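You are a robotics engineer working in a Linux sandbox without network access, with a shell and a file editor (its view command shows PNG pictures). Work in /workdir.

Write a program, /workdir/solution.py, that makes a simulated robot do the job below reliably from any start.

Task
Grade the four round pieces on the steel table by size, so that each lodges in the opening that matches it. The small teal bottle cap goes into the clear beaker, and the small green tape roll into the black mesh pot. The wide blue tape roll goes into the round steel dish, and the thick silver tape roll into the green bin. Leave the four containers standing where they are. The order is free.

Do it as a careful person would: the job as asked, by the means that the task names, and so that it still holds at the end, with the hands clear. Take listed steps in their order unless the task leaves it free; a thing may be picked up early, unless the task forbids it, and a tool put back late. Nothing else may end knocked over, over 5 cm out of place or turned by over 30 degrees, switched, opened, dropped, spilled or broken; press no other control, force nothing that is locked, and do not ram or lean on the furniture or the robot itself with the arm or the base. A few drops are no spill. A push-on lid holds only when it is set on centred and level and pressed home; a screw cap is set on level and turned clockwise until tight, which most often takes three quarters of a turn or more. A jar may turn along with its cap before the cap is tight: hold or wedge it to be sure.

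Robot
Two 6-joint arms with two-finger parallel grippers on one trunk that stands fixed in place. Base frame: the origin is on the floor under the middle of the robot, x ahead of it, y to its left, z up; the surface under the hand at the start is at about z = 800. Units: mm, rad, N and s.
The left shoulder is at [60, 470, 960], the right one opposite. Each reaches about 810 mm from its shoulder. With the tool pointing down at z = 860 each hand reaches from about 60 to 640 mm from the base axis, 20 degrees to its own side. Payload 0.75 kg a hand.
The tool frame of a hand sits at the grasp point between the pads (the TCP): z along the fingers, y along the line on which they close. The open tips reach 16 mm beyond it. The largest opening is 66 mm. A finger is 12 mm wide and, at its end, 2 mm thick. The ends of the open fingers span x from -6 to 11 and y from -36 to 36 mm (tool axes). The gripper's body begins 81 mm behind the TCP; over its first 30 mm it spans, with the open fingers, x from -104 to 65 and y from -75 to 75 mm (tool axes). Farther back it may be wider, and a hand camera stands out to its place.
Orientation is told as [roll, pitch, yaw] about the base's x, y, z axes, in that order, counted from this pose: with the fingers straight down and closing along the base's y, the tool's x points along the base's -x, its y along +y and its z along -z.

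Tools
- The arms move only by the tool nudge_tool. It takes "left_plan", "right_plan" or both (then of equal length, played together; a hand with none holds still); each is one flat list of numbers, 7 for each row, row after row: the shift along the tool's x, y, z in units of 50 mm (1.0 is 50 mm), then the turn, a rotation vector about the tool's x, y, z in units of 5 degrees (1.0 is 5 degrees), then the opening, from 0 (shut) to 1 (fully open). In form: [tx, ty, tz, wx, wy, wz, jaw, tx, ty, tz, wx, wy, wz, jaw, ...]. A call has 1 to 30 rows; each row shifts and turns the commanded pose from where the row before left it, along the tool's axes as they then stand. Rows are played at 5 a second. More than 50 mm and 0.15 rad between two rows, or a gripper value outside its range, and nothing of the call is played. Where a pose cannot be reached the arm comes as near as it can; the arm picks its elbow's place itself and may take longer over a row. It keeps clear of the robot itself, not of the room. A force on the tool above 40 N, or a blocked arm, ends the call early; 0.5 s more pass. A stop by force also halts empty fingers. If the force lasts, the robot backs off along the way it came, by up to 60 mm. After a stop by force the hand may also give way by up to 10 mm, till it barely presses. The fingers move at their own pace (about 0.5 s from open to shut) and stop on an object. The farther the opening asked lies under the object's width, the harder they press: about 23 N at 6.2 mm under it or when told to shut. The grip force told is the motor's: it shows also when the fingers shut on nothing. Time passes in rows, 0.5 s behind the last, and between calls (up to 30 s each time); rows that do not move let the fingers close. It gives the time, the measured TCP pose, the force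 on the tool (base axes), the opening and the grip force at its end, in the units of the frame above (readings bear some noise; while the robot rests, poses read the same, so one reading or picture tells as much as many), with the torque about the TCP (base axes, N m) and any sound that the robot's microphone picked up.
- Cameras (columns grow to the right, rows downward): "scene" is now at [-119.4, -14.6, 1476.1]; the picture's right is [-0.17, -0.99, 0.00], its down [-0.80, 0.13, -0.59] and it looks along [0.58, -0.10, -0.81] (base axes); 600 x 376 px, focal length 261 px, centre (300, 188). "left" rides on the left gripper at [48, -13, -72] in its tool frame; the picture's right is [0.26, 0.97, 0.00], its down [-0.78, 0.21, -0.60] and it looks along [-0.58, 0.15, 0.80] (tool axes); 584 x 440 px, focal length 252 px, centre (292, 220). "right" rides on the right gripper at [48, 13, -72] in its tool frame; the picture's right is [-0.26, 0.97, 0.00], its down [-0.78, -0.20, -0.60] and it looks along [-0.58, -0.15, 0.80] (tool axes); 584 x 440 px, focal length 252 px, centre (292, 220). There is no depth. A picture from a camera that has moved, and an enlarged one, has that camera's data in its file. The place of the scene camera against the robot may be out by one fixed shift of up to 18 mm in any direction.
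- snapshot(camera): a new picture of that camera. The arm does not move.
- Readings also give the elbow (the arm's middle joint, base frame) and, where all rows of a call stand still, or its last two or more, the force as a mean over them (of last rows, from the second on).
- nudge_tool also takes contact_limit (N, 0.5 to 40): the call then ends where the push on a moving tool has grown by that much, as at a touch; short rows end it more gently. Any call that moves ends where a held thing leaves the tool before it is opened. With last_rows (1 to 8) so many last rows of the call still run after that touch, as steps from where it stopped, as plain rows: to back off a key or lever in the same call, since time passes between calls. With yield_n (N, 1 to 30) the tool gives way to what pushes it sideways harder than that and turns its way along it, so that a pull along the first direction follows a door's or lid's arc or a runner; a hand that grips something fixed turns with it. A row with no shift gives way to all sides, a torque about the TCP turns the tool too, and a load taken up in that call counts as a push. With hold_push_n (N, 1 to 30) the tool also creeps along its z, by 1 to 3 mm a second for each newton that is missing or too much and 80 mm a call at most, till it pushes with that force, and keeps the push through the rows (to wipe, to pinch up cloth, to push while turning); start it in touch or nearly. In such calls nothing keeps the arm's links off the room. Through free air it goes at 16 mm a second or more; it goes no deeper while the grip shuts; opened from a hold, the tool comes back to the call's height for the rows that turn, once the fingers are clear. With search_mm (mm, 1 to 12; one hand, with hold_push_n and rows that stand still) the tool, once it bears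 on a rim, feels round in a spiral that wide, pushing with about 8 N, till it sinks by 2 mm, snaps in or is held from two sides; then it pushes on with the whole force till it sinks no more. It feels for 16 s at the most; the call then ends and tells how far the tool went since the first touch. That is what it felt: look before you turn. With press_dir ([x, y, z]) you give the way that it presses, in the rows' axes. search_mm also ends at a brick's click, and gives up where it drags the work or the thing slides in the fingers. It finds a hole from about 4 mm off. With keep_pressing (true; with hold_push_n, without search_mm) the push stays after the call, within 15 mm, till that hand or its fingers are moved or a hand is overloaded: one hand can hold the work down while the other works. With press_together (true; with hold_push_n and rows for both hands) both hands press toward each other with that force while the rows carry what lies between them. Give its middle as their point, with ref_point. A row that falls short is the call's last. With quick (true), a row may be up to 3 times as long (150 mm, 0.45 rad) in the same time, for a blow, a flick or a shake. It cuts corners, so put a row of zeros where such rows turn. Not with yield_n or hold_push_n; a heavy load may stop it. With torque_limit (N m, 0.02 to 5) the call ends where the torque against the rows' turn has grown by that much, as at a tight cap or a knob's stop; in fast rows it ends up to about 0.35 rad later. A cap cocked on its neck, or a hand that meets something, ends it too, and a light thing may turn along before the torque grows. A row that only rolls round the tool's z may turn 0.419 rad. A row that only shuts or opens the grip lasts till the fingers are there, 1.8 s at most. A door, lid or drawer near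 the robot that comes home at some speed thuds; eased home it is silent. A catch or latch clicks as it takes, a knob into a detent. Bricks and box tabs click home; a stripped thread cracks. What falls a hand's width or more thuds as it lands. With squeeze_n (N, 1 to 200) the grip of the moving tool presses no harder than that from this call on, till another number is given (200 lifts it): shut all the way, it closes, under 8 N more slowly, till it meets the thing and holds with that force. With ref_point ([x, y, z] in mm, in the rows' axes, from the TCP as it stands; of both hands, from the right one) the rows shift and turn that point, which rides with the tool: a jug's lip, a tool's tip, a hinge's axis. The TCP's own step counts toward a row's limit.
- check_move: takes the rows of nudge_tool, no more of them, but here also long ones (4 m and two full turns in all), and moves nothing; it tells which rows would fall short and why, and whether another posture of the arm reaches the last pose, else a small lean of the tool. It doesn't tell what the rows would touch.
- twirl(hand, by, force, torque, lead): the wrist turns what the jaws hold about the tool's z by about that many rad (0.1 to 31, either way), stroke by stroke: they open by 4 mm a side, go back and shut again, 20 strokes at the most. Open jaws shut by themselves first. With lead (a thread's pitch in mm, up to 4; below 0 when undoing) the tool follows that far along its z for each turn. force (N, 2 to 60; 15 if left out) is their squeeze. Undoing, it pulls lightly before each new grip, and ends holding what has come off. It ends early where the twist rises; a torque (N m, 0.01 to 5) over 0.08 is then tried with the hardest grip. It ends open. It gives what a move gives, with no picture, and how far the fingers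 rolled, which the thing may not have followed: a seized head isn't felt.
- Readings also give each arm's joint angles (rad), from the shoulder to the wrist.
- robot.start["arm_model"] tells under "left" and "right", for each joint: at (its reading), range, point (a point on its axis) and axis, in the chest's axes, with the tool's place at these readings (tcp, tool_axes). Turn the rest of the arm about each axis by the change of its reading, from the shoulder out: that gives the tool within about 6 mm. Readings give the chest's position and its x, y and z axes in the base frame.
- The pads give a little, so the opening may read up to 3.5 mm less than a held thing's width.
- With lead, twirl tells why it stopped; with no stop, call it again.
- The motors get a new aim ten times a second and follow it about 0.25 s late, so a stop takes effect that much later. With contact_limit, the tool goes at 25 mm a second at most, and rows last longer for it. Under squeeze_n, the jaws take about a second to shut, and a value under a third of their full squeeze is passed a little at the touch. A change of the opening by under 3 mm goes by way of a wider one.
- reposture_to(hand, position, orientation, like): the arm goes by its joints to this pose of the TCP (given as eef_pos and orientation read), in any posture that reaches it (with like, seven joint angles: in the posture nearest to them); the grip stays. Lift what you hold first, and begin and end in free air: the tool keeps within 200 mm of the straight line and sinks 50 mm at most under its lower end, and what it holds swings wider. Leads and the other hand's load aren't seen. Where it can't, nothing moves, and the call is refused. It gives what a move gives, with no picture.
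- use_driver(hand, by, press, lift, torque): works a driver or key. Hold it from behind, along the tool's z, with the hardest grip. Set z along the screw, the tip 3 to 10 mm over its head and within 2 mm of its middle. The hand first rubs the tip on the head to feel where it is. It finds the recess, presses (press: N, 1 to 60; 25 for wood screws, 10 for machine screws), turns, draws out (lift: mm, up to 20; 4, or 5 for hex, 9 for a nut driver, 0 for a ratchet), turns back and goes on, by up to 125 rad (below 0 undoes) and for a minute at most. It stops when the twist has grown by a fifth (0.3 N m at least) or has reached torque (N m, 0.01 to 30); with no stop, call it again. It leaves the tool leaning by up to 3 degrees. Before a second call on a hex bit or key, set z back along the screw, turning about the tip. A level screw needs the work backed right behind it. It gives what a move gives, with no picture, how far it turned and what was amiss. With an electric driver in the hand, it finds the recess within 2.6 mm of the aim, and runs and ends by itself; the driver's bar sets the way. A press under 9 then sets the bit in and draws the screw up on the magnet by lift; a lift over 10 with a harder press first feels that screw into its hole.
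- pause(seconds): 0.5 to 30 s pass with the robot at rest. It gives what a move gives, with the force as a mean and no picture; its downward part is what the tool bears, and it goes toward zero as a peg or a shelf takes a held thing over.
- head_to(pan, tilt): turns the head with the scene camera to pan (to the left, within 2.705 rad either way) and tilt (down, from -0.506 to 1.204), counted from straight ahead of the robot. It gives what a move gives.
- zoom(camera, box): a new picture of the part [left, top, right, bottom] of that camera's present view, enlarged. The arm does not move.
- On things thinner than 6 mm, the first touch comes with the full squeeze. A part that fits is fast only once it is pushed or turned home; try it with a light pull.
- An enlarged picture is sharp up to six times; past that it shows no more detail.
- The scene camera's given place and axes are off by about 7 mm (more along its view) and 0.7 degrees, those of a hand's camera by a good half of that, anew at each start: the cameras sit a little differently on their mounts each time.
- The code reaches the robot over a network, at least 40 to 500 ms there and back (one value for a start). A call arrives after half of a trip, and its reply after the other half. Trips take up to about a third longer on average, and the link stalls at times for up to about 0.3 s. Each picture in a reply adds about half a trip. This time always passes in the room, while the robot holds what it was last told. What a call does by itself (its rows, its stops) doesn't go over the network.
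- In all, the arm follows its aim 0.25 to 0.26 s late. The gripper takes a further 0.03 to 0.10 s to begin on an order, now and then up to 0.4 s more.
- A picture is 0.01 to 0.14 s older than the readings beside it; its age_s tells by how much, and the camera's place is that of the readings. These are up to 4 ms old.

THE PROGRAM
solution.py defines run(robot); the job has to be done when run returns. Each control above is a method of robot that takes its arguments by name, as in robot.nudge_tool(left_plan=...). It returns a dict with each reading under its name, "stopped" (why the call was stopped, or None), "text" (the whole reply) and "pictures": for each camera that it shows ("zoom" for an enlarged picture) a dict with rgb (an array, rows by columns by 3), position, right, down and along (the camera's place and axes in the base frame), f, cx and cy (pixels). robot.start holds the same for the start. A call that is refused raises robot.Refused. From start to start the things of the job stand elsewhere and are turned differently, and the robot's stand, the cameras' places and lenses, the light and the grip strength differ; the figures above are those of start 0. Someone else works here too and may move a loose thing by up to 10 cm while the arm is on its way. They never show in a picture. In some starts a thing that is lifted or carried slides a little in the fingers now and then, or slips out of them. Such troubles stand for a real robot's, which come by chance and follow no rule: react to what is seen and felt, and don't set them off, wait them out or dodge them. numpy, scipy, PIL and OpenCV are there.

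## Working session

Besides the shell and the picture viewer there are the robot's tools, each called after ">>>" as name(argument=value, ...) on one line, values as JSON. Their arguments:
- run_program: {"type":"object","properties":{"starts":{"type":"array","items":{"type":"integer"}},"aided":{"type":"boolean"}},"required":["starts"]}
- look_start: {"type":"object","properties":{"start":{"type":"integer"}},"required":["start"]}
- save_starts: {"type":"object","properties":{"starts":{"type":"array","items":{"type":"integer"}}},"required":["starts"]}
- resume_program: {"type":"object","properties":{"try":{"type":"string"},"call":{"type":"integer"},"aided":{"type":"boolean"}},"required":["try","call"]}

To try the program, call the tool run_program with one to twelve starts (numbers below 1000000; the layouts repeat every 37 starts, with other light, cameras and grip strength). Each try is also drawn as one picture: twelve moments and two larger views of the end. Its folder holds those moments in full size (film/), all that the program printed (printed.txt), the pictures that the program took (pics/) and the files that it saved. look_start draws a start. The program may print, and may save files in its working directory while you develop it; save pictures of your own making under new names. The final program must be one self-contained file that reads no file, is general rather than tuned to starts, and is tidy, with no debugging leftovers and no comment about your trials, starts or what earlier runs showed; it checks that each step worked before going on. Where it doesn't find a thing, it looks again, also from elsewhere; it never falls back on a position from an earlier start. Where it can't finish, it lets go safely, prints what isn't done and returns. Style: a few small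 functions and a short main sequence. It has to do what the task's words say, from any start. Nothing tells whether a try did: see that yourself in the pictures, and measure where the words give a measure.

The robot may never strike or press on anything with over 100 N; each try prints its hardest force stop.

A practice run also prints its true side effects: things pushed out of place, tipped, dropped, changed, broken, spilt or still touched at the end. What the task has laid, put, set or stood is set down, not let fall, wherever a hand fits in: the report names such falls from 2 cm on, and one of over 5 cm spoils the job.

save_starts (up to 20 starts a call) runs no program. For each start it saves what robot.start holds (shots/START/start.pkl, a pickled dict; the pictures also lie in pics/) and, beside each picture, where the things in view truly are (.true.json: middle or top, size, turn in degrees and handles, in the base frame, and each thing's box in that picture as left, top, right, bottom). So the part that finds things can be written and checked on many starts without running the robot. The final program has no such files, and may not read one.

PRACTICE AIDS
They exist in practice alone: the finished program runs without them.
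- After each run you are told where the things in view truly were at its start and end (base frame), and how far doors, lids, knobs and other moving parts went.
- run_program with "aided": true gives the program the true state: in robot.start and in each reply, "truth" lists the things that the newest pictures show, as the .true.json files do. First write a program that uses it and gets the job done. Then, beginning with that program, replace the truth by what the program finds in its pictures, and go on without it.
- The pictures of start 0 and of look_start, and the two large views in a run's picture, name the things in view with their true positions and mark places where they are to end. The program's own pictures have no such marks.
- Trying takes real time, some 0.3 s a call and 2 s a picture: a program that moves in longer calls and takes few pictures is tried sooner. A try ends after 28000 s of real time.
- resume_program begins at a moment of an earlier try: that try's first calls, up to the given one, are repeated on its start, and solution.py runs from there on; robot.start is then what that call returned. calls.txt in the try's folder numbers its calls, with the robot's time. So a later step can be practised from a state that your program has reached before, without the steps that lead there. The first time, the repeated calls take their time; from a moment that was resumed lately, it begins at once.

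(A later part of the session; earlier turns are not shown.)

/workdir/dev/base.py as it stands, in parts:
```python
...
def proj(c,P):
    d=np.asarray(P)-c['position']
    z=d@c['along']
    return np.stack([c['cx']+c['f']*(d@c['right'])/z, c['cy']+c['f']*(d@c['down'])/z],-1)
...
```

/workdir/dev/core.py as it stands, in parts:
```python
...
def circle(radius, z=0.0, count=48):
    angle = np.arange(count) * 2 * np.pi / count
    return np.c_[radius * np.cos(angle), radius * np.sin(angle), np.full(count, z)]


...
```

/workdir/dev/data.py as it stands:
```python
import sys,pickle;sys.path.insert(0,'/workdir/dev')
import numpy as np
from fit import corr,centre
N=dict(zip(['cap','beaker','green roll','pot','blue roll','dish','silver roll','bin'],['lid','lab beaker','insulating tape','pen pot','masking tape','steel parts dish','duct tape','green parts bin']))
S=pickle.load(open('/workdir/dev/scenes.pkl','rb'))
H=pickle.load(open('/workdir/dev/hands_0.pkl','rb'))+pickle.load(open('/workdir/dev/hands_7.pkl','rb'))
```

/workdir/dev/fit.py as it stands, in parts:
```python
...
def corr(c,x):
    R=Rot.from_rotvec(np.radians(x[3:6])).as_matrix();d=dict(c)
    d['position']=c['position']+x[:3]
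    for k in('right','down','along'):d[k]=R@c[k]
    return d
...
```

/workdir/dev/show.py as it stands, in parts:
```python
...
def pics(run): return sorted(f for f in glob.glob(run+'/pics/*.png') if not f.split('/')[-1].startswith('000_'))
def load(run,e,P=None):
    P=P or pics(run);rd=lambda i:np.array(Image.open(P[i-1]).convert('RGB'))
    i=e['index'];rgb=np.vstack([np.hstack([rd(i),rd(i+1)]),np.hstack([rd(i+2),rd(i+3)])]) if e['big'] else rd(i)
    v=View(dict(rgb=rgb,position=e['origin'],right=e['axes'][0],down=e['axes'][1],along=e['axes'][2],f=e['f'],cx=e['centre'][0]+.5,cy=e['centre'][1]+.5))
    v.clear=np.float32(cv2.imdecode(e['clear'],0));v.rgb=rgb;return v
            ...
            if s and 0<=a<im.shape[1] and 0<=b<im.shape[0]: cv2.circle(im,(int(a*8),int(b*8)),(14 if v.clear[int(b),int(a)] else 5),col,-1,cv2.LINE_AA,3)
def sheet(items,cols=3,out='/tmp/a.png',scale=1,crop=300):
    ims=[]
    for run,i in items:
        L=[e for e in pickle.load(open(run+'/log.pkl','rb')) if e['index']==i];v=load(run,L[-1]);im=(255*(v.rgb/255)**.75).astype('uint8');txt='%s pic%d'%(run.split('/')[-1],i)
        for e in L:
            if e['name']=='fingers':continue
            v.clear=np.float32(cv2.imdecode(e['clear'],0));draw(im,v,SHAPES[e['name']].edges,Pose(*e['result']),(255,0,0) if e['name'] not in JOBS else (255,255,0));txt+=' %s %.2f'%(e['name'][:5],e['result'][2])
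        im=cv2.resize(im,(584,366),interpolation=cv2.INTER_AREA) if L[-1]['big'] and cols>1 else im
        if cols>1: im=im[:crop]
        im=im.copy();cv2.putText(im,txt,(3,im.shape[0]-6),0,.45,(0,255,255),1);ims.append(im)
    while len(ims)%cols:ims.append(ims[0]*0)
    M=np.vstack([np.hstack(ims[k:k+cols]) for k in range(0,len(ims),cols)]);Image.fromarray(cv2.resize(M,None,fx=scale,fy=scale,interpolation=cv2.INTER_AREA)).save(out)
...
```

```bash
cd /workdir; ls runs/007_start10/film; python3 - <<'E'
from PIL import Image
import numpy as np,glob,sys,cv2
sys.path.insert(0,'dev')
from data import *
from base import proj
ims=[]
for s in (10,6):
    c,tr,x=S[s];cc=corr(c,x);im=(255*(c['rgb']/255)**.7).astype('uint8')
    for X in range(200,901,100):
        for Y in range(-800,501,100):
            u,v=proj(cc,[X,Y,800]);cv2.circle(im,(int(u),int(v)),2,(255,0,0),-1)
            if Y<=-400:cv2.putText(im,'%d,%d'%(X/100,Y/100),(int(u)+3,int(v)),0,.4,(255,0,0),1)
    ims.append(im[:,500:])
Image.fromarray(np.hstack(ims)).save('/tmp/a.png')
E
cd dev; python3 - <<'E'
from show import *
P=pics('/workdir/runs/007_start10');Image.fromarray(np.hstack([np.array(Image.open(P[i-1]).convert('RGB')) for i in(8,28,9)])).save('/tmp/b.png')
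E
```

```text
00_0s.png
01_27s.png
02_44s.png
03_66s.png
04_83s.png
05_110s.png
06_133s.png
07_170s.png
08_201s.png
09_260s.png
10_307s.png
11_376s.png
```

View /tmp/a.png

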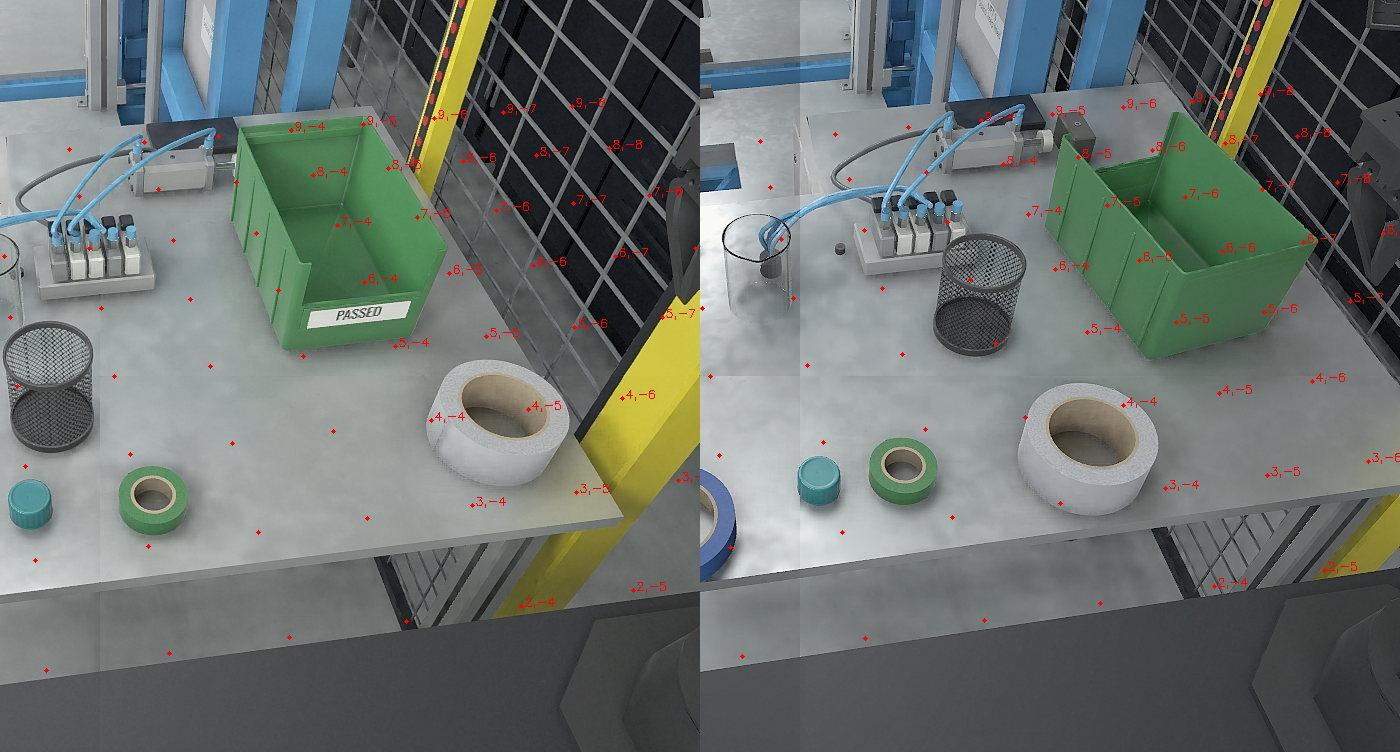

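View /tmp/b.png

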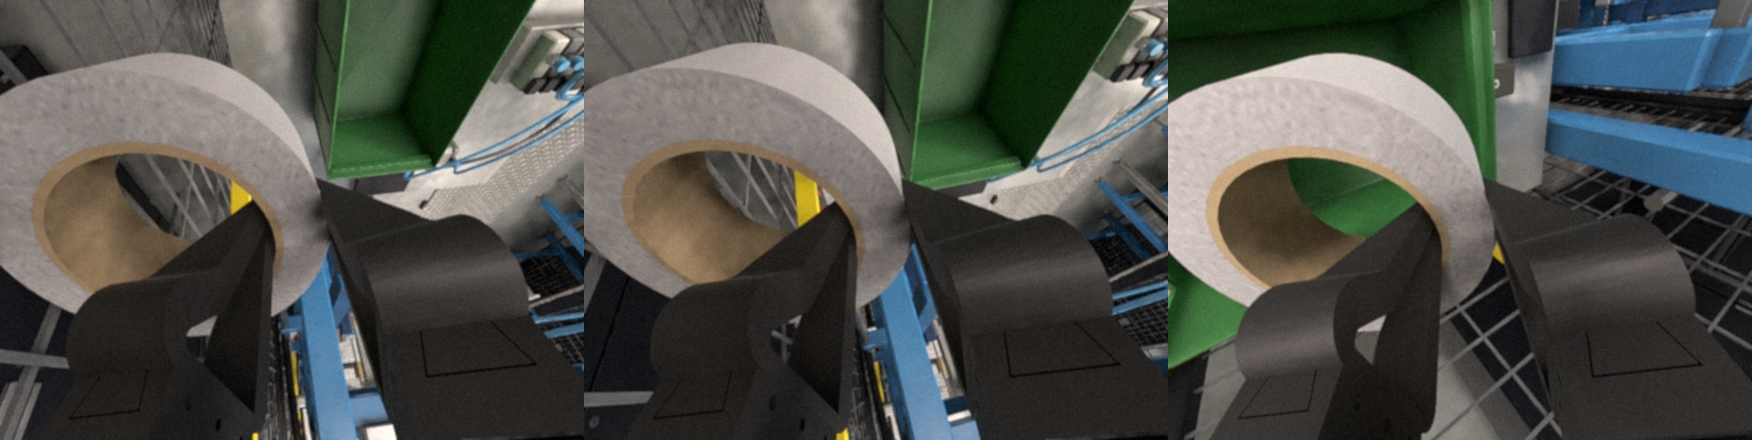

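```bash
cd /workdir/dev; python3 - <<'E'
from PIL import Image
import numpy as np,glob,sys,cv2,json
from base import proj
ims=[]
X,Y=np.meshgrid(np.arange(1050,100,-3.),np.arange(500,-850,-3.),indexing='ij')
import pickle
from data import S,corr
for s in range(20):
    c=pickle.load(open(f'/workdir/shots/{s}/start.pkl','rb'))['pictures']['scene'] if s not in S else corr(S[s][0],S[s][2])
    uv=proj(c,np.dstack([X,Y,X*0+800])).astype('float32')-.5
    im=cv2.remap((255*(c['rgb']/255)**.7).astype('uint8'),uv[...,0],uv[...,1],cv2.INTER_LINEAR)
    for y in(-500,-600,-700):cv2.line(im,((500-y)//3,0),((500-y)//3,400),(255,0,0),1)
    cv2.line(im,(0,250),(450,250),(255,0,0),1)
    cv2.putText(im,str(s),(3,20),0,.7,(255,0,0),2);ims.append(im)
Image.fromarray(np.vstack([np.hstack(ims[k:k+4]) for k in range(0,20,4)])).save('/tmp/a.png')
E
```

```text
(no output)
```

View /tmp/a.png

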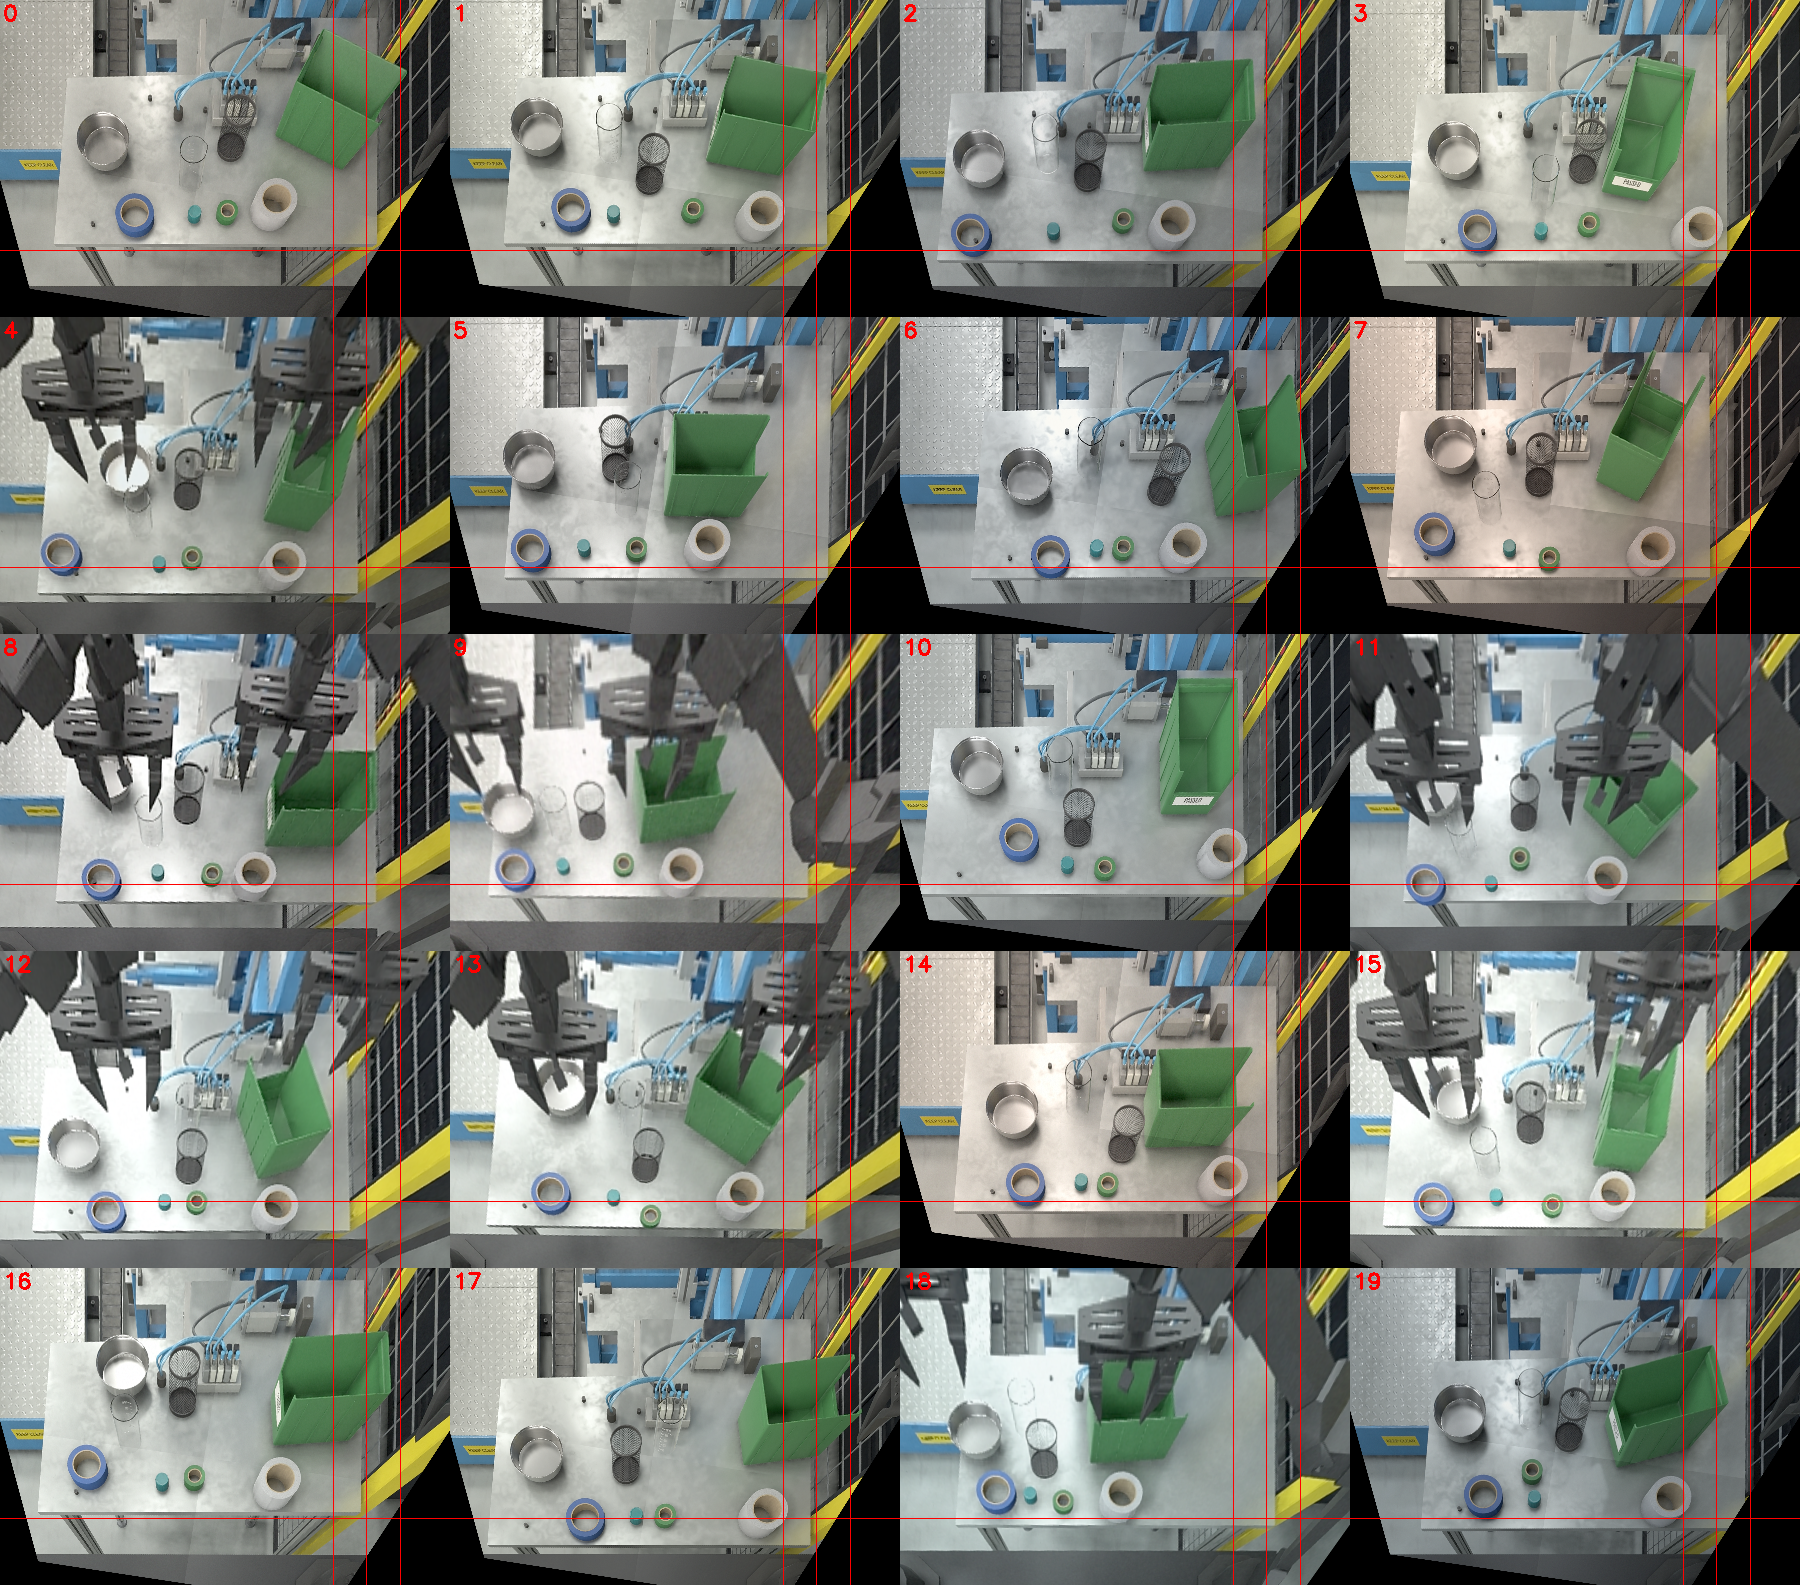

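```bash
cd /workdir/dev; for s in 10 5 6 16; do grep "hand.* bin score" ../runs/007_start$s/log.txt | sed 's/  */ /g' | cut -c1-130; grep -m3 " shift" ../runs/007_start$s/log.txt| sed 's/  */ /g'; done; python3 show.py 3 007_start10:8,28,33,34 007_start5:8,9 007_start6:8,9 007_start16:8
```

```text
 39.2 #27 fit hand pic8 bin score 0.43 [ 641.3 -339.6 894.6] moved [ 22.2 14.5 -29.9] vs true [ 17.3 10.4 -30.4] 0.2s
 48.1 #32 fit hand pic9 bin score 0.27 [ 658.1 -356.4 879.4] moved [14.5 6.3 -1.3] vs true [ 34.1 -6.4 -45.6] 0.1s
 53.0 #39 fit hand pic14 bin score 0.28 [ 661.7 -361.7 882.2] moved [18.1 1. 1.5] vs true [ 37.7 -11.7 -42.8] 0.1s
 56.8 #45 fit hand pic19 bin score 0.27 [ 663.5 -359.1 881.6] moved [19.9 3.6 0.9] vs true [ 39.5 -9.1 -43.4] 0.1s
 95.1 #73 fit hand pic28 bin score 0.39 [ 664.3 -330.2 857.4] moved [ 20.8 32.4 -23.3] vs true [ 40.3 19.8 -67.6] 0.2s
113.4 #85 fit hand pic33 bin score 0.45 [ 602.2 -394. 924.5] moved [ 5.7 -28.6 -0.5] vs true [-21.8 -44. -0.5] 0.2s
119.5 #89 fit hand pic34 bin score 0.34 [ 635.3 -361.8 924.4] moved [30.8 33.3 -0.1] vs true [ 11.3 -11.8 -0.6] 0.1s
121.6 #91 fit hand pic35 bin score 0.37 [ 635. -356.4 924.1] moved [-0.3 5.4 -0.3] vs true [11. -6.4 -0.9] 0.1s
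123.2 #93 fit hand pic36 bin score 0.38 [ 634.6 -355.6 924. ] moved [-0.4 0.7 -0.1] vs true [10.6 -5.6 -1. ] 0.1s
 17.7 #10 shift [22.4 11.5 -0.5] skew [0.9 0. 0. ] mount [ 9.4 -0.9 -7.1]
 39.2 #27 shift [ 47. 3. -44.3] skew [-4.8 0.1 -1.8] mount [ 8.8 -0.9 -5.7]
113.4 #85 shift [ 8. -29.6 -0.5] skew [-5. -0.3 -2.3] mount [ 8.8 -0.9 -5.7]
 36.9 #27 fit hand pic8 bin score 0.54 [ 514.8 -254.8 921.8] moved [ 1. -5.3 -5.3] vs true [-6.2 -0.8 -3.2] 0.1s
 41.5 #31 fit hand pic9 bin score 0.39 [ 520.6 -248.1 919. ] moved [-2.6 10.2 -0. ] vs true [-0.4 5.9 -6. ] 0.1s
 44.1 #34 fit hand pic10 bin score 0.34 [ 519.2 -247.4 919.9] moved [-1.4 0.7 1. ] vs true [-1.8 6.6 -5.1] 0.1s
 17.5 #10 shift [-14.6 9.8 2.1] skew [0. 1.1 0. ] mount [ 1.6 3.1 -8. ]
 36.9 #27 shift [-5.2 1.1 -6. ] skew [-1.3 0.8 -2.9] mount [ 1.6 3.2 -8. ]
 83.2 #62 shift [-2.2 21.7 1.3] skew [-0.5 -1.2 0. ] mount [-3.1 2.9 3.7]
 38.4 #26 fit hand pic8 bin score 0.56 [ 580.6 -497.8 926.1] moved [ 7.1 -0.6 -1.2] vs true [7.6 0.2 1.1] 0.1s
 44.7 #30 fit hand pic9 bin score 0.48 [ 574.7 -500.2 925.4] moved [-4.4 -1.5 0.7] vs true [ 1.7 -2.2 0.4] 0.1s
 46.5 #32 fit hand pic10 bin score 0.36 [ 574.2 -500.8 924.9] moved [-0.5 -0.6 -0.5] vs true [ 1.2 -2.8 -0.1] 0.1s
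 48.1 #34 fit hand pic11 bin score 0.36 [ 574. -500.9 924.6] moved [-0.2 -0.1 -0.2] vs true [ 1. -2.9 -0.4] 0.1s
 17.6 #10 shift [ 3.5 14.5 2.2] skew [-3.2 -0.1 0. ] mount [ 5.3 -0.3 -2.9]
 38.4 #26 shift [ 9.1 12.9 -0.3] skew [-3.8 -0.8 1.2] mount [ 5.2 -0.3 -2.7]
 90.1 #61 shift [11.3 15.1 0.5] skew [-0.4 -0.1 0. ] mount [-2.6 0.7 -1.2]
 46.2 #29 fit hand pic8 bin score 0.46 [ 606.8 -432.3 926.5] moved [ 22. -14.5 -0. ] vs true [12.8 -7.3 1.5] 0.2s
 51.9 #33 fit hand pic9 bin score 0.31 [ 597.2 -422. 927.2] moved [-5.9 8.1 0.7] vs true [3.2 3. 2.2] 0.1s
 54.1 #35 fit hand pic10 bin score 0.25 [ 597.1 -425.2 927.2] moved [-0.2 -3.2 0. ] vs true [ 3.1 -0.2 2.2] 0.1s
 58.9 #41 fit hand pic15 bin score 0.25 [ 596.8 -424. 927.1] moved [-0.5 -2. -0. ] vs true [2.8 1. 2.1] 0.1s
 19.4 #10 shift [ 3.6 -9.6 1.5] skew [0.5 1.7 0. ] mount [ 0.1 2. -2.5]
 46.2 #29 shift [ 22. -21.9 1.4] skew [0.1 1. 3.1] mount [ 0.2 2. -2.5]
111.0 #74 shift [-2.8 -4.2 2.1] skew [1.4 0.3 0. ] mount [-5. -0.5 7.2]
```

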